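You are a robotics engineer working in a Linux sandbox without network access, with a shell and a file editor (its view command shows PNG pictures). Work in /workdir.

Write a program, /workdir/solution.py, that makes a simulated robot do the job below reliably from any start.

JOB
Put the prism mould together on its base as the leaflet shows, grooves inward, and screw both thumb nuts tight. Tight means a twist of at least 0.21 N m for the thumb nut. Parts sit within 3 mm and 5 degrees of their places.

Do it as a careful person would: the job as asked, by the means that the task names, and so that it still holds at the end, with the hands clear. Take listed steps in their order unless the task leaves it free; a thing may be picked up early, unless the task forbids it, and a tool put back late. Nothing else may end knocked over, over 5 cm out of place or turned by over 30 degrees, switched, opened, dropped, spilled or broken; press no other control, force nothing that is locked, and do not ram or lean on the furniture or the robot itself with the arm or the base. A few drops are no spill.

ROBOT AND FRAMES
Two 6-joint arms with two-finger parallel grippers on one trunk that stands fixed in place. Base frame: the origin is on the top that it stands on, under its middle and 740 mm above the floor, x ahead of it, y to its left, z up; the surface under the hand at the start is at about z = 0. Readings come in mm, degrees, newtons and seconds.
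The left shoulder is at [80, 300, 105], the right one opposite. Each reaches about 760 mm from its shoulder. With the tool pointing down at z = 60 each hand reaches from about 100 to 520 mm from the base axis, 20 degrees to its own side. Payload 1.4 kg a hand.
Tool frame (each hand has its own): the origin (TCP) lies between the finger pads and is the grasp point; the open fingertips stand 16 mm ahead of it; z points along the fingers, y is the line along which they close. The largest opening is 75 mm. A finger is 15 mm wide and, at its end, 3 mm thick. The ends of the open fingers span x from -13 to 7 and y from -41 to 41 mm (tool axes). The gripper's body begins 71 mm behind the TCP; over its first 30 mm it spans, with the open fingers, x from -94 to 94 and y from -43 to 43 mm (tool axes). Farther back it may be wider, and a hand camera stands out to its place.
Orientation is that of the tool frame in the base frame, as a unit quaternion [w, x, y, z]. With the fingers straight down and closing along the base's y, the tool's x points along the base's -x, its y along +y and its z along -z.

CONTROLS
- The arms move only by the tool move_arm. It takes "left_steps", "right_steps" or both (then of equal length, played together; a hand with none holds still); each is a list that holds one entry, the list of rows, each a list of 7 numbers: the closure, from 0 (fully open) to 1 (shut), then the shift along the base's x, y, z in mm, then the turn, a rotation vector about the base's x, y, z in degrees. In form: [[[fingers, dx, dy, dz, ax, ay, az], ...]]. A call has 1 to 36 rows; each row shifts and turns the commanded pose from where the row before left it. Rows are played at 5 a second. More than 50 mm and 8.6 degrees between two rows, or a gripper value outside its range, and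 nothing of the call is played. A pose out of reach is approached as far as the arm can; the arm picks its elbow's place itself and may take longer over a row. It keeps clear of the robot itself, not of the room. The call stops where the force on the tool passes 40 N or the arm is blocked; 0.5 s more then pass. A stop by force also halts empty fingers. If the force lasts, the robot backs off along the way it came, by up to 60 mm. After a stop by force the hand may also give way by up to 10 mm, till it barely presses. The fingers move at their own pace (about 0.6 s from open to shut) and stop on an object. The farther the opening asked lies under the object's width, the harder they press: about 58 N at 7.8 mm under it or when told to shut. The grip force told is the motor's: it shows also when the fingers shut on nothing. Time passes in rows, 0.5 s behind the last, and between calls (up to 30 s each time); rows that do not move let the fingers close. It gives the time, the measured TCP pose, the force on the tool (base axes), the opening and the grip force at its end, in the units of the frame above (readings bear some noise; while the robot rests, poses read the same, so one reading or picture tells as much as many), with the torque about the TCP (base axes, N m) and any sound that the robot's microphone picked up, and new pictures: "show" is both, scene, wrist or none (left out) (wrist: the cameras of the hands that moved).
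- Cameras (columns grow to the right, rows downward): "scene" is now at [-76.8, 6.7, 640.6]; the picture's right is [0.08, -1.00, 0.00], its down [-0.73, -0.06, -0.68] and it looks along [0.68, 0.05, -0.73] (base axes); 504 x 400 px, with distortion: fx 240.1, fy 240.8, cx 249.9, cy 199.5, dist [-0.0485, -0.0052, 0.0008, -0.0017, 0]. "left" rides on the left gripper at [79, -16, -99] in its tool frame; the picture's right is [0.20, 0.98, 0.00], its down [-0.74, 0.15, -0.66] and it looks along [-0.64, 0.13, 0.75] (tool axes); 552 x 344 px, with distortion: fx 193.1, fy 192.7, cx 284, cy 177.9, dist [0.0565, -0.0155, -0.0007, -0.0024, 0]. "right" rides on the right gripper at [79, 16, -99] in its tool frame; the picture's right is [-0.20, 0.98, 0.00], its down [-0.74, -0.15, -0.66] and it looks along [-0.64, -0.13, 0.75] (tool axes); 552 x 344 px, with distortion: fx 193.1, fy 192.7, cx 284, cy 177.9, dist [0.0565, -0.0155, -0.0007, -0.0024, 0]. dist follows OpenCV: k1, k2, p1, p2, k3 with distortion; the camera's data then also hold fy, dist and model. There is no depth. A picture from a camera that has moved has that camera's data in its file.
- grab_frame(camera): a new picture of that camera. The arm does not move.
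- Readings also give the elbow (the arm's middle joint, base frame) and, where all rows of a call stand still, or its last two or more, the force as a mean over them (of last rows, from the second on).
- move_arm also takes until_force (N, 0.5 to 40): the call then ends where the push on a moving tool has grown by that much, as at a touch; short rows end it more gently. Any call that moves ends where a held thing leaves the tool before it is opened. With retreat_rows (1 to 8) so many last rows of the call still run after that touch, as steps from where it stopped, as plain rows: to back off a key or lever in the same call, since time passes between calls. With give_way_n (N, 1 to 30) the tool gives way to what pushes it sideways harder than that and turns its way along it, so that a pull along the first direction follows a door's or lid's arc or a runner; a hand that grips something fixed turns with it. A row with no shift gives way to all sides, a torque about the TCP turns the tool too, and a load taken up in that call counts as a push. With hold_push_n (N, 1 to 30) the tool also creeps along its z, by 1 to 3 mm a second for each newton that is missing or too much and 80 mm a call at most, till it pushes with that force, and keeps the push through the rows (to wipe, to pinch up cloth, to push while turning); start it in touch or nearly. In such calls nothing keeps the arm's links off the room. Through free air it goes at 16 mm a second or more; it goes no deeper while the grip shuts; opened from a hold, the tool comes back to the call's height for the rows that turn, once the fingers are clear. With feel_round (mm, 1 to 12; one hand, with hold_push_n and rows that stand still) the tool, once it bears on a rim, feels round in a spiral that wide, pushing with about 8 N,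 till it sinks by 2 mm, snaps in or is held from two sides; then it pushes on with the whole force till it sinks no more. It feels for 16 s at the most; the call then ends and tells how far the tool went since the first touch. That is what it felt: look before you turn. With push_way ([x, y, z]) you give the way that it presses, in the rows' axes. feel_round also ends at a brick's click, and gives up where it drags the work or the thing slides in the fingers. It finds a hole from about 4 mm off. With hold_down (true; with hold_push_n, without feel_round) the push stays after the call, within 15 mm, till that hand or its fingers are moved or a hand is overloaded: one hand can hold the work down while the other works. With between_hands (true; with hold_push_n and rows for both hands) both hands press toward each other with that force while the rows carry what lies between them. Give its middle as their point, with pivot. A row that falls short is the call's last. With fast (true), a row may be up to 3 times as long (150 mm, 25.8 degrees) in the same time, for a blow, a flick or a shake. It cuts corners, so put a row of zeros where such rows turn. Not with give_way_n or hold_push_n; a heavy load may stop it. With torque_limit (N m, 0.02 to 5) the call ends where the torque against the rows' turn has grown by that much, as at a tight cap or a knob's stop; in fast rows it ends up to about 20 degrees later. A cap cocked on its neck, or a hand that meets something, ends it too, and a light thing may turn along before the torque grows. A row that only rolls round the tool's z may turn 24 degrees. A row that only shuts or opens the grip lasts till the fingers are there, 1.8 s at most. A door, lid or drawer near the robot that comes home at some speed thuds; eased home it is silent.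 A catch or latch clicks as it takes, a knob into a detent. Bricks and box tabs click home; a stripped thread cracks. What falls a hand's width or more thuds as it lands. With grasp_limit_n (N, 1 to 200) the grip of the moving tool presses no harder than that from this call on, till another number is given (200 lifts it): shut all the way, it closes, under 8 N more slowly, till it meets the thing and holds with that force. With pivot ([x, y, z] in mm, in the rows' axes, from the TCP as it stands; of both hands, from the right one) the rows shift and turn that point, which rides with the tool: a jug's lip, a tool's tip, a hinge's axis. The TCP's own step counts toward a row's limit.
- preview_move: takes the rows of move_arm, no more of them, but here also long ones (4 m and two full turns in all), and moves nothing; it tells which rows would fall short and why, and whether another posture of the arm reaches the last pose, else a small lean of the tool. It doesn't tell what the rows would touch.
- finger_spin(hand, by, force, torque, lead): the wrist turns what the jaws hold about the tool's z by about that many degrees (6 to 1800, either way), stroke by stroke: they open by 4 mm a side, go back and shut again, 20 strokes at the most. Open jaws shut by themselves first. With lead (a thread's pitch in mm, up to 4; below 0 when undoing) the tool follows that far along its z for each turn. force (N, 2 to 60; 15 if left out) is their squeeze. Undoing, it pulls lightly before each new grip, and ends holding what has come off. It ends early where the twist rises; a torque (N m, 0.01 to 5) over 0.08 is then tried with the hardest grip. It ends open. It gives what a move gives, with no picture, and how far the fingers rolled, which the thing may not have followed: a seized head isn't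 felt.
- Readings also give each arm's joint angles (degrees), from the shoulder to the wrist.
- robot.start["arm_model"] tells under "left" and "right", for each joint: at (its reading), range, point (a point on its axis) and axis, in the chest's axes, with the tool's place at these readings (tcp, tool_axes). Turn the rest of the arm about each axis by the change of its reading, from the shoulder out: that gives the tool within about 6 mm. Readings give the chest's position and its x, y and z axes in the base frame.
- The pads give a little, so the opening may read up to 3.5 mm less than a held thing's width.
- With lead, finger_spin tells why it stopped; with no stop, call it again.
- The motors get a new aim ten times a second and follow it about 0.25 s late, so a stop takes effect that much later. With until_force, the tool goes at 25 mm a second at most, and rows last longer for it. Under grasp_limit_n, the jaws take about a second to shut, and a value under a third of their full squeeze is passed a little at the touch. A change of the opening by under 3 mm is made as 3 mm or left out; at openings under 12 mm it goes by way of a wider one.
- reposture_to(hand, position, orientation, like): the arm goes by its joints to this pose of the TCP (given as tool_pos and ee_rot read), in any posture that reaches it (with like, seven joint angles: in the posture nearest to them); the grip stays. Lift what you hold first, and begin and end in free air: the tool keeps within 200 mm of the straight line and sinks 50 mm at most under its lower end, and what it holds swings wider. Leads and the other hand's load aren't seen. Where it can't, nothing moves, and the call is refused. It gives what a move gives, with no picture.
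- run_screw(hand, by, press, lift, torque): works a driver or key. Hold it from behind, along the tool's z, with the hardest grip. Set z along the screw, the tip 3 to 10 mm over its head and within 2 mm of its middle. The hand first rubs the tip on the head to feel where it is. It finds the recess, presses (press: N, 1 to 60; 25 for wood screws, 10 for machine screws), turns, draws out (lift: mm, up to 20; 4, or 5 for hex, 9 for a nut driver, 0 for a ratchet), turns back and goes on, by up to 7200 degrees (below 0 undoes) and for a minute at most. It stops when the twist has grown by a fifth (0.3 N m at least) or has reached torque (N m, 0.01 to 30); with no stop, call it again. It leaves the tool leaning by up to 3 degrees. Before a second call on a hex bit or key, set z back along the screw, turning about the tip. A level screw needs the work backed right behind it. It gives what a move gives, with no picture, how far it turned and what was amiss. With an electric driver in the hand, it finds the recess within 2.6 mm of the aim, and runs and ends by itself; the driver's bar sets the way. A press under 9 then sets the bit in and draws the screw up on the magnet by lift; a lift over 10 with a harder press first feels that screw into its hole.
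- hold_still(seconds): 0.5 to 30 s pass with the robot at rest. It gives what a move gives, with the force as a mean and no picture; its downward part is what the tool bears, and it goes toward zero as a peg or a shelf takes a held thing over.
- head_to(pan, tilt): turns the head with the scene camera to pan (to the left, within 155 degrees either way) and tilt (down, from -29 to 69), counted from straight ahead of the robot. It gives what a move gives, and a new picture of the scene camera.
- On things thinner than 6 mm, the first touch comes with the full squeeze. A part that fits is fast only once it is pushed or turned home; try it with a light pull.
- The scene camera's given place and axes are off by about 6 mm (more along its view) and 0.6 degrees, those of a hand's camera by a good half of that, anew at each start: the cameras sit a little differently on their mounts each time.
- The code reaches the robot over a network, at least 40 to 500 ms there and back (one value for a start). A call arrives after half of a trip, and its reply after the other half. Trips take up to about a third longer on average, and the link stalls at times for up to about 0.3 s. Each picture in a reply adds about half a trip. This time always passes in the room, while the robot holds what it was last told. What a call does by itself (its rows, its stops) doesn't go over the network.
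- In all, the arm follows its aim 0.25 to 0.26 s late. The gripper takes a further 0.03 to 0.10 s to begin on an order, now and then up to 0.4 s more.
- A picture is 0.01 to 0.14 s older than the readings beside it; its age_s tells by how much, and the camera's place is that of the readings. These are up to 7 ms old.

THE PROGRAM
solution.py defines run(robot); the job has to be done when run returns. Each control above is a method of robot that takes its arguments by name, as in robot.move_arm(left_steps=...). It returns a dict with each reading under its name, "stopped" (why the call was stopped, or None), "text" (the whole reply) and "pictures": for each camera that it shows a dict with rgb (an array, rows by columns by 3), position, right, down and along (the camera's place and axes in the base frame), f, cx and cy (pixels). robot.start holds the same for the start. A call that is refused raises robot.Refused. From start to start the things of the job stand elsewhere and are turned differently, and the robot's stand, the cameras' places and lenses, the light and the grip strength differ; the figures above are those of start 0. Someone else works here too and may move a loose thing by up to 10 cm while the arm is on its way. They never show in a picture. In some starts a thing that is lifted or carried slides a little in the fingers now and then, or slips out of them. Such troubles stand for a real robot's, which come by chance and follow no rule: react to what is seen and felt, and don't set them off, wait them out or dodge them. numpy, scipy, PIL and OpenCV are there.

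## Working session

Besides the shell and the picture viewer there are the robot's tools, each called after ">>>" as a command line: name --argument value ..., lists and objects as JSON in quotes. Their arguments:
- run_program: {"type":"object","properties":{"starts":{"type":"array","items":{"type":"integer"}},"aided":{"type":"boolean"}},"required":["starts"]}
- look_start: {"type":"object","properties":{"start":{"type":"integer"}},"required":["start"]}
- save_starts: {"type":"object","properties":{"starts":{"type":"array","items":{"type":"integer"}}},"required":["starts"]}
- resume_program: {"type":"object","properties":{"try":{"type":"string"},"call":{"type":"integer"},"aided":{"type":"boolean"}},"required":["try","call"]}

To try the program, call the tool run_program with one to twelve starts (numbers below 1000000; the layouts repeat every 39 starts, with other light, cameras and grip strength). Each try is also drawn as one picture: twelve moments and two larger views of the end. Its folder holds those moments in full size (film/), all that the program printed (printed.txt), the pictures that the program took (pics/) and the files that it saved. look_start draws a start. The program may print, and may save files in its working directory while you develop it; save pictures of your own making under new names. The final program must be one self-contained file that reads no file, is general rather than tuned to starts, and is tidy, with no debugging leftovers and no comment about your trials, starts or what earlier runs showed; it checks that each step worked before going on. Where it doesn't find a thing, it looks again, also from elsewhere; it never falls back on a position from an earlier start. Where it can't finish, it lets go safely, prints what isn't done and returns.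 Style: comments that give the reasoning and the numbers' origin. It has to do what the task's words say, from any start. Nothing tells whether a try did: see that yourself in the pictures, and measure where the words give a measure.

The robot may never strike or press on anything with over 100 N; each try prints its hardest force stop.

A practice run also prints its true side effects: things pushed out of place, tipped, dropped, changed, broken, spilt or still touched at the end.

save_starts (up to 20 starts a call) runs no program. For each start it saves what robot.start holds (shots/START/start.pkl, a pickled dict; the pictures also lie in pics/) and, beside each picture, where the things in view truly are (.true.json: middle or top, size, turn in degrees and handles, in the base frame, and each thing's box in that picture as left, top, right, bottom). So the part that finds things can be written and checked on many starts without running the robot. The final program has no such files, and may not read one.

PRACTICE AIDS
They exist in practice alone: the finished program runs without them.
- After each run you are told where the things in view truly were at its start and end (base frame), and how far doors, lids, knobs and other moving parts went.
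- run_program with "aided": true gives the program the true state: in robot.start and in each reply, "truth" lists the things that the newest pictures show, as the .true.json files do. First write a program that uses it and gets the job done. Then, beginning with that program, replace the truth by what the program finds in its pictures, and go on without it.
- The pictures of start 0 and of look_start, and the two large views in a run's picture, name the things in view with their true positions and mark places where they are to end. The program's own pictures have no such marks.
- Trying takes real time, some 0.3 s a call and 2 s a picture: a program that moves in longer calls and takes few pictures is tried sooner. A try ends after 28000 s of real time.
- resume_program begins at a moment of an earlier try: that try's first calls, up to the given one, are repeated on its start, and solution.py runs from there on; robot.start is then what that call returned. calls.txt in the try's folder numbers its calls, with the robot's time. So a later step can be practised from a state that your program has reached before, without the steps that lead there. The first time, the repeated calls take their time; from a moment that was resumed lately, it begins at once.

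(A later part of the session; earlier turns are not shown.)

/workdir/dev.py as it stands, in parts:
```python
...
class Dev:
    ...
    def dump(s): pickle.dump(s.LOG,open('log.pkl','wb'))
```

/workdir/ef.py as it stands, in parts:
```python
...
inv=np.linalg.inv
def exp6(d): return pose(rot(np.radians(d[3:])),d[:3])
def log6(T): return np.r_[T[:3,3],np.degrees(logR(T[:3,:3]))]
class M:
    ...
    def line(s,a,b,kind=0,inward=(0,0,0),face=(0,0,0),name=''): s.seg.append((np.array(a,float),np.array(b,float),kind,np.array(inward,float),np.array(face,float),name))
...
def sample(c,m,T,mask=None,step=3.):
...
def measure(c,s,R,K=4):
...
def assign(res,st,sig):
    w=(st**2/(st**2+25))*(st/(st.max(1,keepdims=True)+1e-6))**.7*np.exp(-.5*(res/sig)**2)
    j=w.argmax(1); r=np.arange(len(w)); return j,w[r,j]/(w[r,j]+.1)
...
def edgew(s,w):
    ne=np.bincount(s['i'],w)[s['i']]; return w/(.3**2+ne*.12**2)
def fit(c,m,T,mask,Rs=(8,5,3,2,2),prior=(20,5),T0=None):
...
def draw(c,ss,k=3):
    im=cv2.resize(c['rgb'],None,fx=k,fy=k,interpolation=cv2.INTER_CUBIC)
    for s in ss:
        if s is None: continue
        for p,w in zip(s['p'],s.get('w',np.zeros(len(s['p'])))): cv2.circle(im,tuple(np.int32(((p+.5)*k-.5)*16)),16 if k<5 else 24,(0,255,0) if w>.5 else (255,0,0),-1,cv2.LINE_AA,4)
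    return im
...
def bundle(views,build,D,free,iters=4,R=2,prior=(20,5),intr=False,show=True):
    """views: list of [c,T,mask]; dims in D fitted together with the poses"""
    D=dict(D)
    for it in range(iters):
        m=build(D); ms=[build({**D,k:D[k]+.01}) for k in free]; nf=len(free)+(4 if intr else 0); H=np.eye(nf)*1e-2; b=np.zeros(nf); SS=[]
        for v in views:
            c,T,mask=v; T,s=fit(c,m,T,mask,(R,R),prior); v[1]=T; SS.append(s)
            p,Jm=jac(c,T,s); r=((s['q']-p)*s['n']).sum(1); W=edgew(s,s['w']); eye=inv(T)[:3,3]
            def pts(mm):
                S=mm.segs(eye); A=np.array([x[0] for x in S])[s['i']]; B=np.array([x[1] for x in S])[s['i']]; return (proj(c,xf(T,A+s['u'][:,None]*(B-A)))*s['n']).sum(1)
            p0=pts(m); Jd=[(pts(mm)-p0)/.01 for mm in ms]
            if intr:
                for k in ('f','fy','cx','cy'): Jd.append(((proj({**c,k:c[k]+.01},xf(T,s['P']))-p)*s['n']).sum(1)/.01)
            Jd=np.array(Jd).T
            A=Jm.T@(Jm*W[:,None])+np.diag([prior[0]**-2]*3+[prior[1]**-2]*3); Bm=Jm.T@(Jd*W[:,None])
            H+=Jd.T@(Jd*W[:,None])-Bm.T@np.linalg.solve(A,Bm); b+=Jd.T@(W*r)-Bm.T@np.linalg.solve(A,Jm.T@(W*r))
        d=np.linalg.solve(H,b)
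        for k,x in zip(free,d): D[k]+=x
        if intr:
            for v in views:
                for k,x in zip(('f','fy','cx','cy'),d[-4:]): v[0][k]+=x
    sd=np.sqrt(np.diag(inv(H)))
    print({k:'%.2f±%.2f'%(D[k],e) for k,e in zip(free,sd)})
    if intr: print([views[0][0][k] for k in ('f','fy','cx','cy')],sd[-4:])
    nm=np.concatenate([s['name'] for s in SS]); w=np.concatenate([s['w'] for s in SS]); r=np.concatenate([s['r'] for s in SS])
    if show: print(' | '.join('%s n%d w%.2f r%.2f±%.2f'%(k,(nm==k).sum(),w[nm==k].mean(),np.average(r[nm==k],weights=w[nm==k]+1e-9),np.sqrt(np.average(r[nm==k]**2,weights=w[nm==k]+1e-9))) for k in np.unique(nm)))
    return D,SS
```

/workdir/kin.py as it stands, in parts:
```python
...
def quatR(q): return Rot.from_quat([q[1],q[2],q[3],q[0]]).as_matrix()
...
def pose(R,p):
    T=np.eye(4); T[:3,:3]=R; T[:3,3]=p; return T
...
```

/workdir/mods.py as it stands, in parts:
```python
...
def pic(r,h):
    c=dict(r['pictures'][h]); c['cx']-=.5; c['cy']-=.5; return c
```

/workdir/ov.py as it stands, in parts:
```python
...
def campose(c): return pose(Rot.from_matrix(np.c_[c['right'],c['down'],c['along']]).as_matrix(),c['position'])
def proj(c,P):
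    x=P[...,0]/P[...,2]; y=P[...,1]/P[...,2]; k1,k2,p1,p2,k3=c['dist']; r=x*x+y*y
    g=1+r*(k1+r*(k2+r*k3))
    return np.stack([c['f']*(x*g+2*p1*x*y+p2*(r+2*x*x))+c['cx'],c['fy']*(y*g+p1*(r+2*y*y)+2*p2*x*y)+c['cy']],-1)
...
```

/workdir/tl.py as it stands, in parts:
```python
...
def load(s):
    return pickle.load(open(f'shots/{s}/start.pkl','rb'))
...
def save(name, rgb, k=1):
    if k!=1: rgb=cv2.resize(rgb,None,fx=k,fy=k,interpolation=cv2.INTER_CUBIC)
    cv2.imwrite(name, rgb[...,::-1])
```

>>> run_program --starts '[0]'

```text
start 0: the program ran to its end; ended at 78 s after 52 calls; force stops 0; side effects: none; picture: runs/006_start0/film.png
truly, at the start (base frame, mm): prism mould base middle [336.0, 44.0, 51.0], turned -91.0 degrees; mould wall middle [290.0, 326.0, 24.0], turned -90.0 degrees; mould wall middle [340.0, 334.0, 24.0], turned -90.0 degrees; mould wall middle [390.0, 326.0, 24.0], turned -90.0 degrees; mould wall middle [440.0, 334.0, 24.0], turned -90.0 degrees; grooved end plate middle [240.0, 330.0, 24.0], turned 0.0 degrees; grooved end plate middle [238.0, -280.0, 24.0], turned 0.0 degrees; filling hopper middle [398.0, -280.0, 18.0], turned -90.0 degrees; spacer collar middle [283.0, -180.0, 16.0], turned -90.0 degrees; spacer collar middle [283.0, -245.0, 16.0], turned -90.0 degrees; thumb nut middle [283.0, -315.0, 12.0], turned -90.0 degrees; thumb nut middle [283.0, -380.0, 12.0], turned -90.0 degrees; wall tray middle [345.0, 330.0, 6.0], turned -90.0 degrees; hopper tray middle [345.0, -280.0, 6.0], turned -90.0 degrees; prism mould leaflet middle [606.0, 36.0, 133.0], turned -90.0 degrees
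truly, at the end (base frame, mm): prism mould base middle [336.0, 44.0, 51.0], turned -91.0 degrees; mould wall middle [290.0, 326.0, 24.0], turned -90.0 degrees; mould wall middle [340.0, 334.0, 24.0], turned -90.0 degrees; mould wall middle [390.0, 326.0, 24.0], turned -90.0 degrees; mould wall middle [440.0, 334.0, 24.0], turned -90.0 degrees; grooved end plate middle [240.0, 330.0, 24.0], turned 0.0 degrees; grooved end plate middle [238.0, -280.0, 24.0], turned 0.0 degrees; filling hopper middle [398.0, -280.0, 18.0], turned -90.0 degrees; spacer collar middle [283.0, -180.0, 16.0], turned -90.0 degrees; spacer collar middle [283.0, -245.0, 16.0], turned -90.0 degrees; thumb nut middle [283.0, -315.0, 12.0], turned -90.0 degrees; thumb nut middle [283.0, -380.0, 12.0], turned -90.0 degrees; hopper tray middle [345.0, -280.0, 6.0], turned -90.0 degrees; wall tray middle [345.0, 330.0, 6.0], turned -90.0 degrees; prism mould leaflet middle [606.0, 36.0, 133.0], turned -90.0 degrees
.2 []
press 25 [302.8 541.   34.8] [-40.1  23.8  96.2  58.5  89.9 -39.6] [-0.1, 0.1, 1.4] [-0.02, 0.0, 0.0] None 59.0 []
press 20 [302.8 541.1  30.2] [-40.2  24.1  96.9  57.6  89.9 -39.6] [1.1, 0.0, 1.9] [-0.03, 0.0, 0.02] None 59.7 []
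press 15 [302.8 541.3  24.8] [-40.2  24.6  97.5  56.5  89.9 -39.7] [0.3, -0.2, 1.5] [0.0, 0.04, 0.06] None 60.5 []
press 10 [303.3 541.3  20.3] [-40.1  24.9  98.1  55.5  89.9 -39.7] [-0.1, 0.0, 2.1] [0.0, 0.0, 0.0] None 61.2 []
press 5 [302.5 541.3  16.1] [-40.2  25.1  98.8  54.6  89.9 -39.7] [0.5, 1.0, 3.7] [-0.06, 0.02, 0.04] None 62.0 []
press 0 [302.8 541.2  15.7] [-40.2  25.1  98.9  54.5  89.9 -39.7] [0.5, -0.5, 6.7] [-0.03, -0.01, 0.07] None 62.8 []
press -5 [302.8 541.5  15.6] [-40.2  25.2  98.9  54.4  89.9 -39.7] [1.9, -0.3, 10.9] [-0.08, -0.06, 0.03] None 63.5 []
press -10 [302.7 541.6  15.3] [-40.2  25.2  98.9  54.4  89.9 -39.7] [1.8, 0.6, 13.7] [-0.09, -0.01, 0.08] None 64.3 []
hold [302.6 541.6  15.3] [-40.2  25.2  99.   54.4  89.9 -39.7] [2.4, 0.3, 14.4] [-0.07, -0.05, 0.03] None 65.8 []
up [302.4 541.1  16.1] [-40.2  25.1  98.8  54.7  89.9 -39.7] [1.1, -0.5, 6.4] [-0.03, -0.06, 0.04] None 66.6 []
up [297.5 536.4  22.3] [-40.1  25.   97.8  57.8  89.9 -39.6] [-0.9, -1.4, -1.0] [0.02, 0.01, 0.02] None 67.5 []
up [298.  536.8  36.1] [-40.1  24.9  94.7  61.7  89.9 -39.6] [-0.6, 0.0, -1.8] [0.02, -0.01, 0.03] None 68.2 []
until [302.9 541.   16.5] [-40.1  25.3  98.4  55.1  89.9 -39.8] [1.4, -1.4, 4.1] [0.0, -0.05, 0.0] stopped in row 7 (left hand): the force on the tool changed by as much as was asked; the commanded pose now lies on the row's line, as far along as the tool got 71.3 ["stopped in row 7 (left hand): the force on the tool changed by as much as was asked; the commanded pose now lies on the row's line, as far along as the tool got"]
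still [302.9 541.   16.7] [-40.1  25.3  98.4  55.1  89.9 -39.8] [-0.1, 0.3, 0.6] [-0.01, -0.06, 0.0] None 72.5 []
up40 [305.4 542.6  41.7] [-40.1  24.7  93.4  61.1  89.9 -39.7] [0.3, -0.4, -1.5] [0.02, -0.03, 0.01] None 73.3 []
spin [301.2 539.1  44.2] [-40.1  24.5  93.3  62.6  89.9 -39.7] [0.7, -0.2, -1.7] [-0.03, -0.02, 0.0] the jaws are shut, and hold nothing 75.4 ['fingers rolled: 0.0', 'strokes: 0', 'stopped: the jaws are shut, and hold nothing']
still [301.5 539.1  44.4] [-40.   24.4  93.3  62.6  89.9 -39.7] [-0.5, 0.6, -1.4] [-0.01, -0.01, 0.03] None 77.0 []
up40 [307.4 544.2  84.2] [-40.1  22.8  86.2  69.4  89.9 -39.6] [1.0, 0.3, -0.5] [-0.01, -0.09, 0.04] None 77.7 []
```

```bash
cd /workdir && cat runs/006_start0/printed.txt | cut -c1-260 | head -45; cat > m2.py <<'E'
from mods import *
L=pickle.load(open('runs/006_start0/log.pkl','rb'))
P=[e for e in L if e[4]['pictures']]
im=[e[4]['pictures'][e[1]]['rgb'][110:,100:470] for e in P]
print([e[4][e[1]+'_grip_width'] for e in P])
g=lambda x:(255*(x/255.)**.6).astype(np.uint8)
save('v/a.png',g(np.vstack([np.hstack([im[i],im[i+5]]) for i in (0,2,4)])),2.2)
E
python m2.py
```

```text
 left [330 280 140] err [ 5.9 -0.6  0.5] dq [-0.34  0.92 -1.2  -0.12 -0.8  -0.54] [2.1, 0.4, 1.8] 74.9  1.4 
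 left [250 250 140] err [ 0.2 -0.3  0.5] dq [-0.46  0.55 -0.48  0.53 -0.8  -0.65] [2.5, 1.6, 1.4] 74.9  2.9 
 left [200  50 130] err [ 1.2  5.3 -0.2] dq [-0.16 -1.18  1.21 -0.54  1.   -0.82] [-1.7, 1.9, -1.1] 74.9  5.5 
 left [170  40  60] err [4.2 1.9 6.1] dq [-0.13 -0.84 -0.88  0.98  1.23 -0.67] [0.8, -0.2, 0.5] 74.9  7.1 
grip left [170  40  60] err [4.3 1.4 5.8] dq [-0.13 -0.84 -0.88  0.88  1.13 -0.57] [0.5, 0.2, 1.2] 74.9  9.0 
grip left [170  40  60] err [4.1 1.5 5.7] dq [-0.13 -0.74 -0.78  0.88  1.03 -0.57] [0.2, -1.5, 1.4] 53.0  11.2 
grip left [170  40  60] err [3.7 1.4 5.6] dq [-0.13 -0.74 -0.78  0.88  1.03 -0.57] [-0.2, 0.0, 0.8] 29.9  13.4 
grip left [170  40  60] err [3.4 1.5 5.5] dq [-0.13 -0.74 -0.68  0.78  1.03 -0.47] [1.4, -1.2, 2.0] 10.9  15.7 
grip left [170  40  60] err [3.4 1.3 3.6] dq [-0.13 -0.74 -0.28  0.28  1.03 -0.37] [1.4, -0.4, 0.1] 0.0  18.1 
 left [200  50 130] err [-4.  -1.7 -8.7] dq [ 0.34  1.02  1.21 -0.74 -0.8   0.58] [-0.1, -1.0, -1.7] 74.6  19.7 
 left [330 280 140] err [-7.9 -3.2  0. ] dq [ 0.16 -1.08  1.4   0.38 -0.7   0.86] [-3.0, -0.9, -2.0] 74.6  22.6 
 right [ 330 -280  140] err [ 0.2 -1.4 -0.5] dq [-0.55  0.72 -0.6   0.68 -0.6  -0.75] [3.3, -0.3, 1.7] 74.9  24.0 
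 right [ 250 -250  140] err [ 2.3 -0.3  1.1] dq [-0.66  0.55 -0.68  0.13 -0.8  -0.97] [1.5, -2.0, 0.6] 74.9  25.6 
 right [200 -50 130] err [ 1.9 -3.8 -1.2] dq [-0.26 -0.99  1.21 -1.04  0.81 -0.62] [-1.4, -2.2, -0.9] 74.9  28.1 
 right [170 -40  60] err [ 3.4 -2.4  5.8] dq [-0.23 -0.95 -0.59  0.88  0.94 -0.58] [1.0, -0.1, 0.9] 74.9  29.7 
grip right [170 -40  60] err [ 3.6 -1.9  5.6] dq [-0.23 -0.95 -0.59  0.78  0.94 -0.48] [0.3, -0.2, 1.3] 74.9  31.7 
grip right [170 -40  60] err [ 3.6 -1.4  5.4] dq [-0.23 -0.85 -0.49  0.58  0.84 -0.38] [-0.1, 0.3, 1.0] 53.0  33.9 
grip right [170 -40  60] err [ 2.8 -1.8  4. ] dq [-0.23 -0.95 -0.09  0.38  0.74 -0.28] [1.2, 1.0, 0.7] 29.9  36.2 
grip right [170 -40  60] err [ 2.5 -1.9  3.8] dq [-0.23 -0.85 -0.09  0.38  0.74 -0.28] [0.5, -0.6, 0.3] 10.9  38.4 
grip right [170 -40  60] err [ 2.4 -2.   3.7] dq [-0.13 -0.85 -0.09  0.38  0.74 -0.28] [0.1, -0.2, -0.4] 0.0  40.4 
 right [200 -50 130] err [-3.7  3.  -8.2] dq [ 0.54  1.11  0.91 -0.74 -0.59  0.88] [-0.5, -0.2, -1.9] 74.6  42.0 
 right [ 330 -280  140] err [-9.2  2.5  1. ] dq [ 0.25 -1.28  1.4   0.68 -0.3   0.95] [-2.8, 0.5, -2.6] 74.6  45.0 
UNREACH x [260, 110, 200] [ 49.45  10.31  76.    93.68  90.   -40.56]
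 left [300 280 120] err [ 0.3 -1.6  0. ] dq [-0.13  0.92 -0.78  0.76 -0.7   0.17] [3.0, 0.0, 1.6] 74.6  46.1 
 left [300 540 120] err [-1.8 -4.   0.9] dq [ 0.18 -1.44  1.69 -0.84 -0.1   0.89] [-3.0, -2.8, -2.9] 74.6  49.1 
 left [300 540  50] err [ 0.5 -1.2  9.6] dq [ 0.08 -1.29 -0.38  0.88 -0.1   0.59] [-0.6, -0.7, 1.4] 74.6  50.5 
q [-40.18  23.69  92.98  63.32  90.   -40.19]
rep same [301.3 539.2  59. ] [-40.1  22.4  92.6  63.9  89.9 -39.6] [-1.0, -0.7, 0.9] [-0.04, 0.02, 0.04] None 51.2 []
rep up [300.4 538.3  66.5] [-40.1  22.5  90.8  66.3  89.9 -39.5] [-2.8, -1.2, -0.8] [0.0, -0.02, 0.0] None 52.0 []
still [298.6 537.1  67.2] [-40.1  22.5  90.8  66.9  89.9 -39.5] [-2.7, -1.2, -0.6] [0.01, -0.01, -0.01] None 53.2 []
down20 [301.2 539.3  60.1] [-40.1  22.5  92.2  64.4  89.9 -39.6] [-0.3, -0.5, 0.7] [-0.01, 0.01, 0.02] None 54.0 []
shut [302.6 540.4  58.7] [-40.1  22.6  92.4  63.7  89.9 -39.6] [0.8, 0.9, 1.7] [0.01, 0.03, 0.03] None 55.1 []
press 45 [302.8 540.3  55.3] [-40.1  22.6  93.1  62.8  89.9 -39.6] [0.3, -0.4, 0.7] [0.0, 0.02, 0.04] None 55.9 []
press 40 [302.3 540.2  49.9] [-40.1  22.8  94.1  61.7  89.9 -39.6] [0.7, 0.3, 1.2] [0.01, -0.01, 0.05] None 56.7 []
press 35 [302.4 540.7  45.1] [-40.1  23.1  94.8  60.6  89.9 -39.6] [0.9, 0.4, 1.1] [-0.03, 0.0, 0.01] None 57.4 []
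press 30 [302.3 540.3  39.5] [-40.1  23.5  95.6  59.6  89.9 -39.6] [0.0, 0.0, 1.0] [0.0, -0.02, 0.01] None 58.2 []
press 25 [302.8 541.   34.8] [-40.1  23.8  96.2  58.5  89.9 -39.6] [-0.1, 0.1, 1.4] [-0.02, 0.0, 0.0] None 59.0 []
press 20 [302.8 541.1  30.2] [-40.2  24.1  96.9  57.6  89.9 -39.6] [1.1, 0.0, 1.9] [-0.03, 0.0, 0.02] None 59.7 []
press 15 [302.8 541.3  24.8] [-40.2  24.6  97.5  56.5  89.9 -39.7] [0.3, -0.2, 1.5] [0.0, 0.04, 0.06] None 60.5 []
press 10 [303.3 541.3  20.3] [-40.1  24.9  98.1  55.5  89.9 -39.7] [-0.1, 0.0, 2.1] [0.0, 0.0, 0.0] None 61.2 []
press 5 [302.5 541.3  16.1] [-40.2  25.1  98.8  54.6  89.9 -39.7] [0.5, 1.0, 3.7] [-0.06, 0.02, 0.04] None 62.0 []
press 0 [302.8 541.2  15.7] [-40.2  25.1  98.9  54.5  89.9 -39.7] [0.5, -0.5, 6.7] [-0.03, -0.01, 0.07] None 62.8 []
press -5 [302.8 541.5  15.6] [-40.2  25.2  98.9  54.4  89.9 -39.7] [1.9, -0.3, 10.9] [-0.08, -0.06, 0.03] None 63.5 []
press -10 [302.7 541.6  15.3] [-40.2  25.2  98.9  54.4  89.9 -39.7] [1.8, 0.6, 13.7] [-0.09, -0.01, 0.08] None 64.3 []
hold [302.6 541.6  15.3] [-40.2  25.2  99.   54.4  89.9 -39.7] [2.4, 0.3, 14.4] [-0.07, -0.05, 0.03] None 65.8 []
[74.9, 53.0, 29.9, 10.9, 0.0, 74.9, 53.0, 29.9, 10.9, 0.0]
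```

View /workdir/v/a.png

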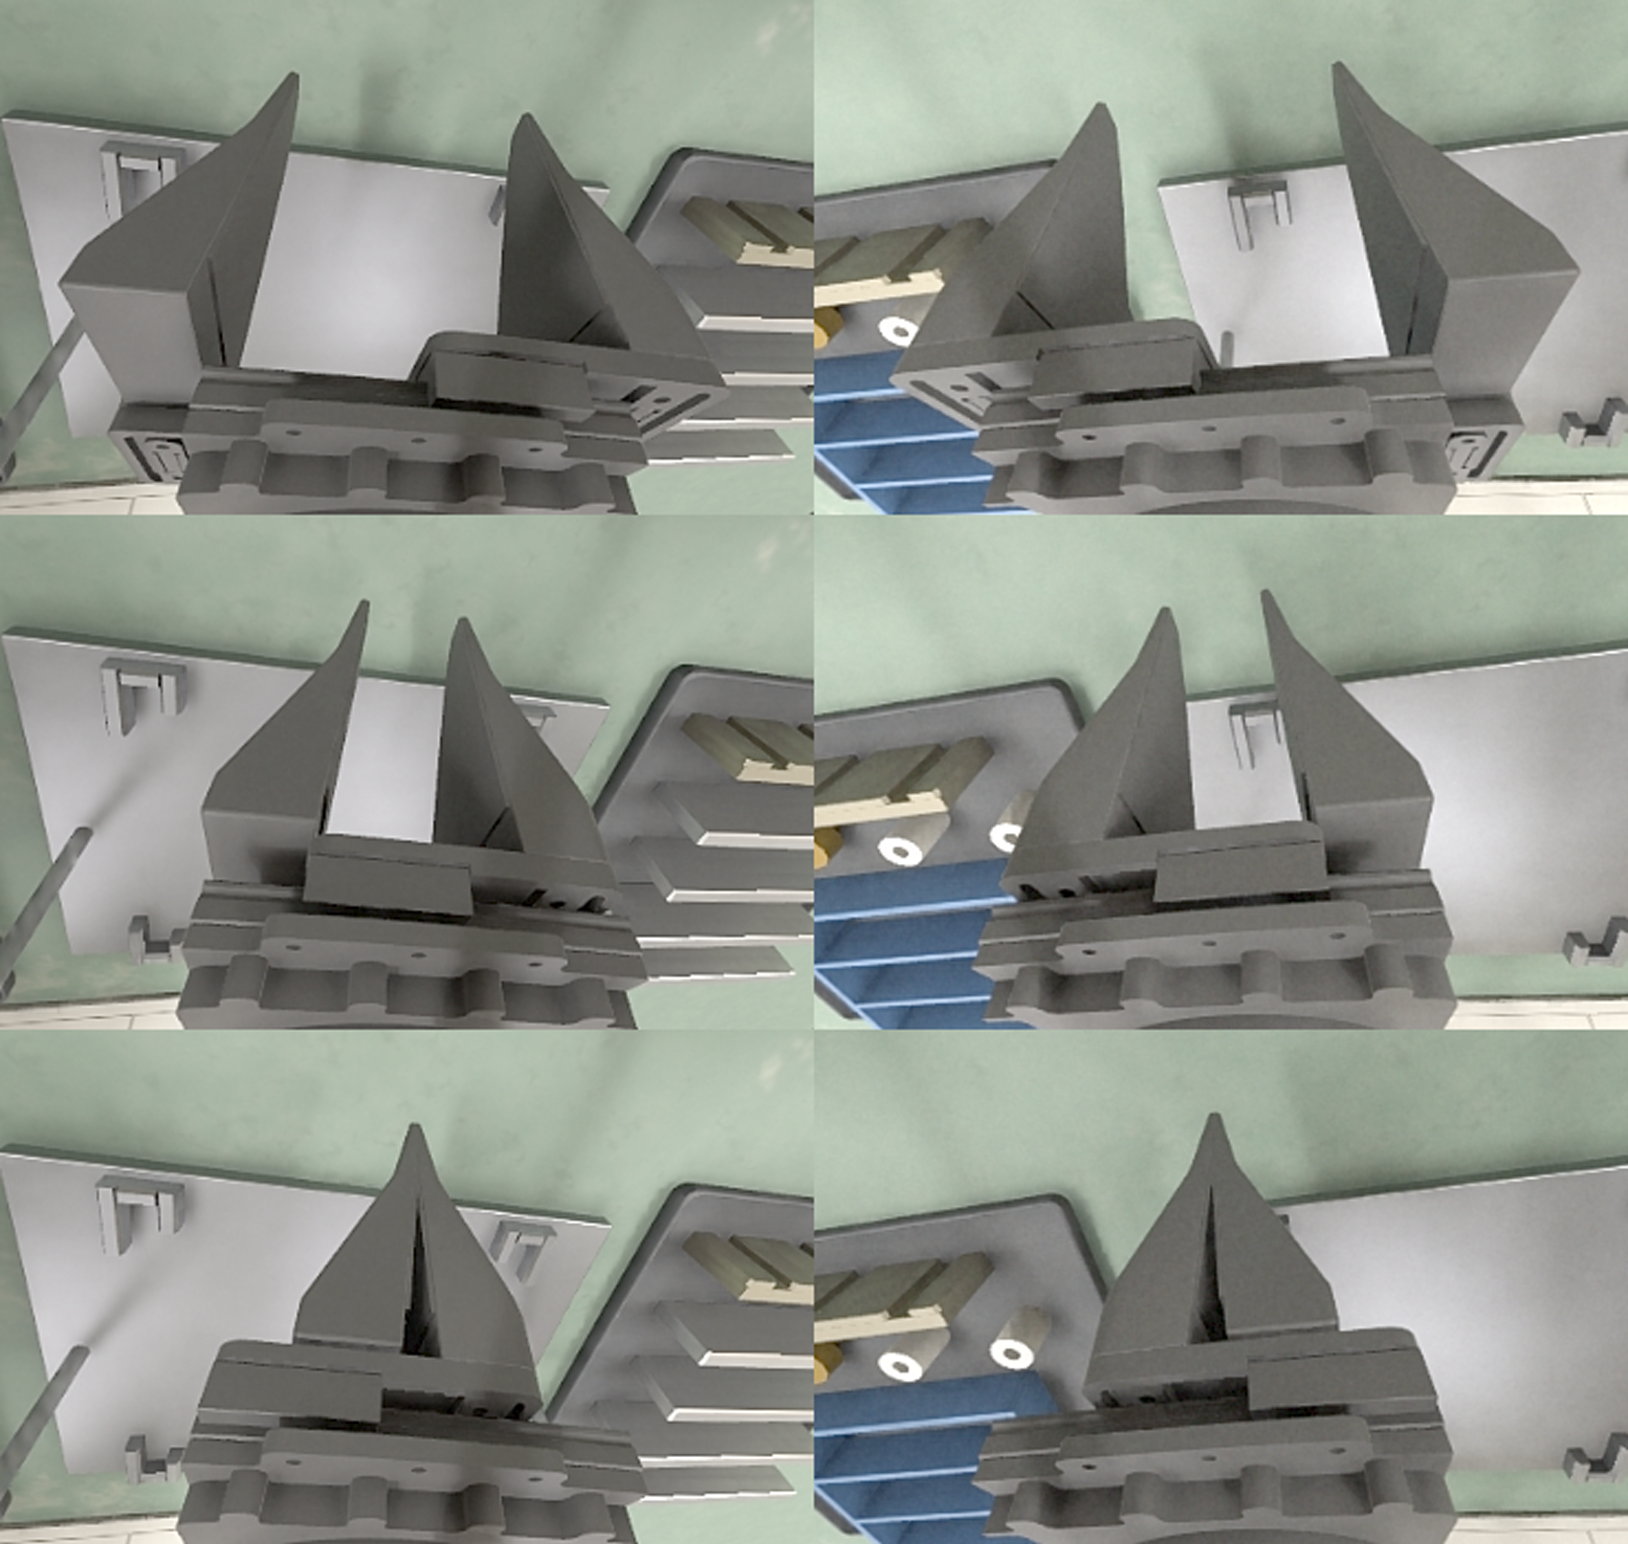

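```bash
cd /workdir && cat > m3.py <<'E'
from mods import *
from scipy.optimize import least_squares
L=pickle.load(open('runs/006_start0/log.pkl','rb'))
P=[e for e in L if e[4]['pictures']]
def cam(e):
    h=e[1]; r=e[4]; c=pic(r,h); return c,inv(campose(c))@pose(quatR(r[h+'_ee_rot']),r[h+'_tool_pos']),r[h+'_grip_width']
W=[74.9,29.9,0]
pts={ # name: side, pixel in the three crops
'Atip':(-1,(294,72),(365,599),(413,1123)),
'Akink':(-1,(258,113),(340,650),(393,1181)),
'Ash1':(-1,(85,247),(217,775),(301,1305)),
'Ash2':(-1,(60,286),(202,808),(294,1336)),
'Ashi':(-1,(188,292),(322,815),(404,1345)),
'Apad':(-1,(211,258),(327,786),None),
'Afar':(-1,(294,135),None,None),
'Abase':(-1,(122,402),(209,880),None),
'Btip':(1,(527,113),(464,617),(417,1123)),
'Bfar':(1,(512,140),(449,650),None),
'Bkink':(1,(560,175),(492,675),(437,1180)),
'Bsh1':(1,(690,325),(590,810),(519,1305)),
'Bsh2':(1,(728,385),(616,892),(541,1402)),
'Bpad':(1,(600,312),(510,808),None),
'Bc1':(1,(432,335),(312,836),(222,1341)),
'Bc2':(1,(410,380),(303,897),(196,1422)),
'Bc3':(1,(585,405),(471,913),(381,1423)),
}
C=[cam(P[i]) for i in (0,2,4)]
print(inv(C[0][1]))
for k,(s,*px) in pts.items():
    def f(x):
        o=[]
        for j,p in enumerate(px):
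            if p is None: continue
            u=np.array([(p[0]+.5)/2.2-.5+100,(p[1]-515*j+.5)/2.2-.5+110]); c,T,w=C[j]
            o+=list(proj(c,xf(T,x+[0,s*w/2,0]))-u)
        return np.array(o+list((x-[0,0,-20])*1e-3))
    r=least_squares(f,[0,0,-20.]); print(k,r.x,np.abs(r.fun).max().round(2))
E
python m3.py
```

```text
[[  0.2   -0.74  -0.64  78.53]
 [  0.98   0.15   0.13 -16.56]
 [  0.    -0.65   0.76 -99.45]
 [  0.     0.     0.     1.  ]]
Atip [ 4.69  1.21 15.87] 0.81
Akink [ 2.38 -3.91 -7.78] 3.71
Ash1 [  4.17 -21.62 -52.42] 1.94
Ash2 [  4.06 -21.71 -59.29] 1.71
Ashi [  6.07  -1.62 -59.7 ] 1.8
Apad [  0.04  -1.89 -49.15] 0.12
Afar [  5.24   7.14 -14.34] 0.01
Abase [-67.07 -30.61 -48.33] 9.65
Btip [ 4.89  2.96 15.53] 0.39
Bfar [-6.45  1.26 12.84] 1.24
Bkink [ 2.27  9.01 -8.8 ] 1.44
Bsh1 [  9.02  20.48 -53.76] 7.0
Bsh2 [  3.67  24.2  -66.26] 1.5
Bpad [ -3.69   9.5  -48.06] 1.86
Bc1 [  2.95 -33.01 -61.43] 1.24
Bc2 [ -6.79 -34.54 -68.27] 6.25
Bc3 [ -0.43  -3.87 -70.58] 1.28
```

```bash
cd /workdir && cat > m4.py <<'E'
from mods import *
L=pickle.load(open('runs/006_start0/log.pkl','rb'))
P=[e for e in L if e[4]['pictures']]
K=Kin(load(0),'left'); print(inv(K.T0)[:3,:3]@(K.pt-K.T0[:3,3]).T, inv(K.T0)[:3,:3]@K.ax.T)
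g=lambda x:(255*np.clip(x/170.,0,1)**.7).astype(np.uint8)
o=[]
for i in (0,2):
    im=cv2.resize(g(P[i][4]['pictures']['left']['rgb'][130:300,120:440]),None,fx=5,fy=5,interpolation=cv2.INTER_CUBIC)
    for x in range(120,440,20): cv2.putText(im,str(x),((x-120)*5+2,12),0,.4,(255,0,0)); cv2.line(im,((x-120)*5+2,14),((x-120)*5+2,24),(255,0,0))
    for y in range(140,300,20): cv2.putText(im,str(y),(0,(y-130)*5+2),0,.4,(255,0,0))
    o.append(im)
save('v/a.png',np.vstack(o))
E
python m4.py
```

```text
[[ 336.19  316.78  208.11  -43.98  -83.44  -43.94]
 [   9.31    8.32    2.55   -1.31   -0.59   -0.03]
 [  49.66    8.48 -232.13 -240.27 -166.32 -130.96]] [[-0.01 -0.01 -0.01 -0.01 -1.    0.  ]
 [ 0.02  1.    1.    1.   -0.01  0.  ]
 [ 1.   -0.02 -0.02 -0.02 -0.   -1.  ]]
```

View /workdir/v/a.png

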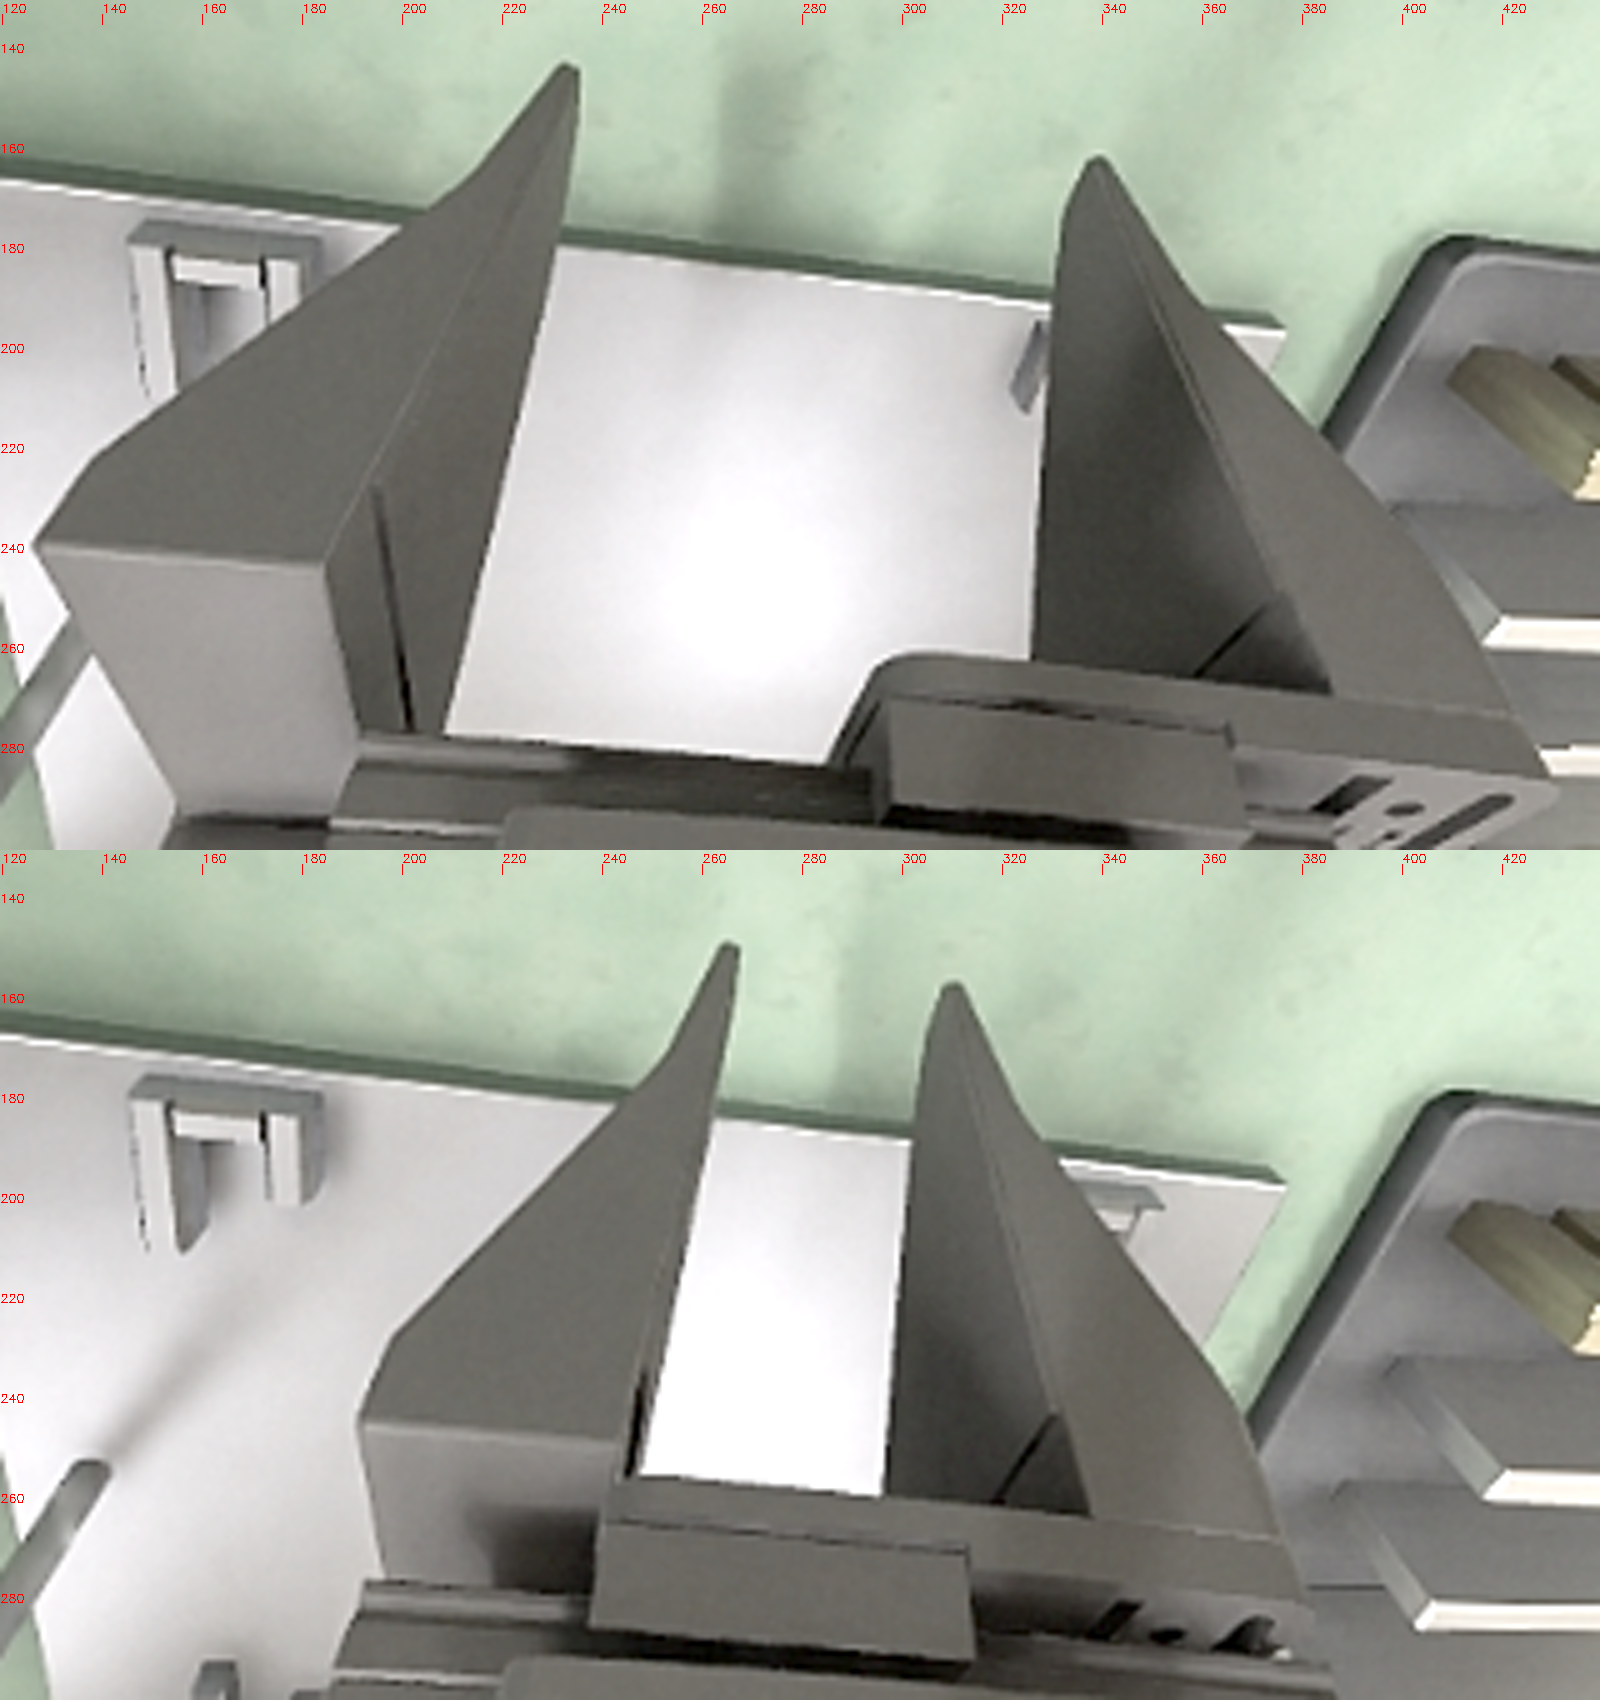

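```bash
cd /workdir && cat > m5.py <<'E'
from mods import *
from scipy.optimize import least_squares
L=pickle.load(open('runs/006_start0/log.pkl','rb'))
P=[e for e in L if e[4]['pictures']]
def cam(r,h):
    c=pic(r,h); return c,inv(campose(c))@pose(quatR(r[h+'_ee_rot']),r[h+'_tool_pos']),r[h+'_grip_width']
print([load(s)['arm_model']['left']['point'][0] for s in range(5)])
# hand-picked, 5x crop
A={'t1':[(-1,0,560,66),(-1,2,723,945),(1,0,1110,160),(1,2,962,986)],
'k':[(-1,0,472,180),(-1,2,670,1052),(1,0,1190,290),(1,2,1022,1115)],
's1':[(-1,0,92,462),(-1,2,395,1335),(1,0,1420,540),(1,2,1235,1400)],
't0':[(-1,0,574,68),(-1,2,738,946),(1,0,1098,157),(1,2,946,985)],
'f0':[(-1,0,580,115),(1,0,1065,210),(1,2,926,1035)],
's2':[(-1,0,34,545),(-1,2,360,1418)],
'si':[(-1,0,322,566),(-1,2,618,1440)],
'b':[(-1,0,178,818)],
'pad':[(-1,0,378,485),(1,0,1283,595),(1,2,1057,1412)]}
C={i:cam(P[i][4],'left') for i in (0,2)}
def f(x):
    o=[]; E=exp6(x[:6])
    for n,(k,v) in enumerate(A.items()):
        X=x[6+3*n:9+3*n]
        for s,i,u,w in v:
            c,T,W=C[i]; uv=np.array([(u+.5)/5-.5+120,(w-425*i+.5)/5-.5+130])
            o+=list(proj(c,xf(T@E,np.array([X[0],s*(X[1]+W/2),X[2]])))-uv)
        o+=list((X-[0,10,-30])*1e-3)
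    return np.r_[o,(x[:6]-[-2.6,0,0,0,0,0])/[.1,10,.1,.6,.1,.6]]
r=least_squares(f,np.r_[np.zeros(6),[0,10,-20.]*len(A)]); print(r.x[:6]); print(np.abs(r.fun).max())
for n,k in enumerate(A): print(k,r.x[6+3*n:9+3*n])
E
python m5.py
```

```text
[[60.0, 300.0, -40.9], [60.0, 300.0, -40.9], [60.0, 300.0, -40.9], [60.0, 300.0, -40.9], [60.0, 300.0, -40.9]]
[-2.6   1.47  0.    1.78 -0.    0.5 ]
6.452310646596743
t1 [10.69  0.91  9.77]
k [  9.06   6.04 -13.06]
s1 [ -1.99  28.73 -43.31]
t0 [10.67 -0.99  9.89]
f0 [ 3.97 -2.87  7.23]
s2 [  3.55  26.48 -55.95]
si [  4.51   6.29 -56.78]
b [-11.4   13.74 -69.07]
pad [  6.05   3.65 -51.37]
```

```bash
cd /workdir && cat > m5.py <<'E'
from mods import *
from scipy.optimize import least_squares
L=pickle.load(open('runs/006_start0/log.pkl','rb'))
P=[e for e in L if e[4]['pictures']]
def cam(r,h):
    c=pic(r,h); return c,inv(campose(c))@pose(quatR(r[h+'_ee_rot']),r[h+'_tool_pos']),r[h+'_grip_width']
V=dict(t0=(5,0,16),t1=(5,2,16),k=(4,6.5,-8),s1=(4,23,-52),s2=(4,24,-59),si=(6,3,-60),f0=(-7,0,12),f1=(-40,0,-50))
names=list(V)
def model(V,W,h):
    m=M()
    for s in (-1,1):
        sy=s*(1 if h=='left' else -1)
        p={k:np.array([v[0],sy*(v[1]+W/2),v[2]]) for k,v in V.items()}
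        def ln(a,b,u0=0,u1=1,iw=(0,1,0)): m.line(p[a]+u0*(p[b]-p[a]),p[a]+u1*(p[b]-p[a]),1,np.array(iw)*[1,sy,1],name=a+b+'AB'[s>0])
        ln('t1','k',.1,.9); ln('k','s1',.1,.85)
        if s<0: ln('s1','s2',.1,.9)
        if s>0 or W>50: ln('f0','f1',.05,.7 if s>0 else .8,(0,-1,0))
        if W>5: ln('t0','t1',0,1,(0,0,1))
    return m
views=[]
for i in range(10):
    h=P[i][1]; c,T,W=cam(P[i][4],h); views.append([c,T,W,h,h])
def solve(V,E,views,R,free):
    keys=sorted(E); obs=[]
    for c,T,W,h,key in views:
        m=model(V,W,h); s=sample(c,m,T@exp6(E[key]),None,3); off,st=measure(c,s,R); j,w=assign(off,st,R/2); s['q']=s['p']+s['n']*off[np.arange(len(j)),j][:,None]; s['w']=w; obs.append(s)
    def un(x): return {k:x[3*n:3*n+3] for n,k in enumerate(names)},{k:x[3*len(names)+6*n:][:6] for n,k in enumerate(keys)}
    x0=np.r_[np.ravel([V[k] for k in names]),np.ravel([E[k] for k in keys])].astype(float)
    def f(x,raw=False):
        v,e=un(x); o=[]
        for (c,T,W,h,key),s in zip(views,obs):
            S=model(v,W,h).seg; A=np.array([a[0] for a in S])[s['i']]; B=np.array([a[1] for a in S])[s['i']]
            r=((proj(c,xf(T@exp6(e[key]),A+s['u'][:,None]*(B-A)))-s['q'])*s['n']).sum(1); s['r']=r; o.append(r*np.sqrt(edgew(s,s['w'])))
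        return np.r_[np.concatenate(o),(x-x0)[:3*len(names)]/3,np.ravel([e[k]/[3,3,4,.35,.35,.35] for k in keys])]
    x=least_squares(f,x0,max_nfev=5).x; f(x); return *un(x),obs
E={'left':np.array([0,2,0,0,0,0.]),'right':np.zeros(6)}
for R in (6,5,3,2,2):
    V,E,obs=solve(V,E,views[:4] if R==6 else views,R,1)
    if R==6:
        c,T,W,h,_=views[5]; E['right']=log6(inv(T)@fit(c,model(V,W,h),T,None,(12,8,5,3),(4,.4))[0])
print(V,E)
nm=np.concatenate([s['name'] for s in obs]); w=np.concatenate([s['w'] for s in obs]); r=np.concatenate([s['r'] for s in obs])
print(' | '.join('%s n%d w%.2f r%.2f±%.2f'%(k,(nm==k).sum(),w[nm==k].mean(),np.average(r[nm==k],weights=w[nm==k]+1e-9),np.sqrt(np.average(r[nm==k]**2,weights=w[nm==k]+1e-9))) for k in np.unique(nm)))
pickle.dump((V,E),open('v/fing.pkl','wb'))
save('v/a.png',np.vstack([np.hstack([draw(views[i+k][0],[obs[i+k]],3)[360:900,330:1350] for k in (0,5)]) for i in (0,2)]))
EE={'left':[],'right':[]}
for s in range(39):
    r=load(s)
    for h in EE:
        c,T,W=cam(r,h); T1,o=fit(c,model(V,W,h),T,None,(14,10,6,3,2),(4,.4)); EE[h].append(np.r_[log6(inv(T)@T1),o['w'].mean()])
for h in EE:
    e=np.array(EE[h]); print(h,np.median(e,0),e.mean(0),e.std(0),e[:,6].min(),e[0])
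E
python m5.py
```

```text
{'t0': array([ 6.42, -0.16, 17.11]), 't1': array([ 6.21,  2.6 , 15.4 ]), 'k': array([  6.69,   6.98, -11.08]), 's1': array([  7.21,  23.88, -52.89]), 's2': array([  6.36,  24.2 , -59.23]), 'si': array([  6.,   3., -60.]), 'f0': array([-8.95, -0.39, 14.  ]), 'f1': array([-57.29,   2.47, -39.63])} {'left': array([-2.41,  2.26,  0.87, -0.52,  0.04, -0.48]), 'right': array([ 1.75,  0.18,  0.94, -0.09, -0.03,  0.13])}
f0f1A n100 w0.87 r-0.11±0.20 | f0f1B n201 w0.72 r0.06±0.30 | ks1A n186 w0.84 r-0.01±0.64 | ks1B n192 w0.77 r0.02±0.56 | s1s2A n32 w0.85 r-0.00±0.86 | t0t1A n8 w0.91 r0.00±0.11 | t0t1B n8 w0.91 r-0.00±0.23 | t1kA n54 w0.89 r-0.09±0.58 | t1kB n63 w0.90 r0.09±0.47
left [ 1.51 -0.31 -2.36 -0.29 -0.01 -0.08  0.88] [ 1.4  -0.33 -2.63 -0.28 -0.02 -0.12  0.88] [3.27 1.79 3.23 0.17 0.2  0.18 0.02] 0.8402866161914049 [-2.71  2.17  1.29 -0.59  0.25 -0.35  0.87]
right [ 0.09 -0.51 -3.06  0.22 -0.05  0.1   0.86] [ 0.42 -0.06 -2.96  0.19 -0.06  0.05  0.87] [3.1  2.15 3.06 0.25 0.21 0.2  0.03] 0.80359155847145 [ 1.51  0.35  0.76 -0.09  0.06  0.1   0.86]
```

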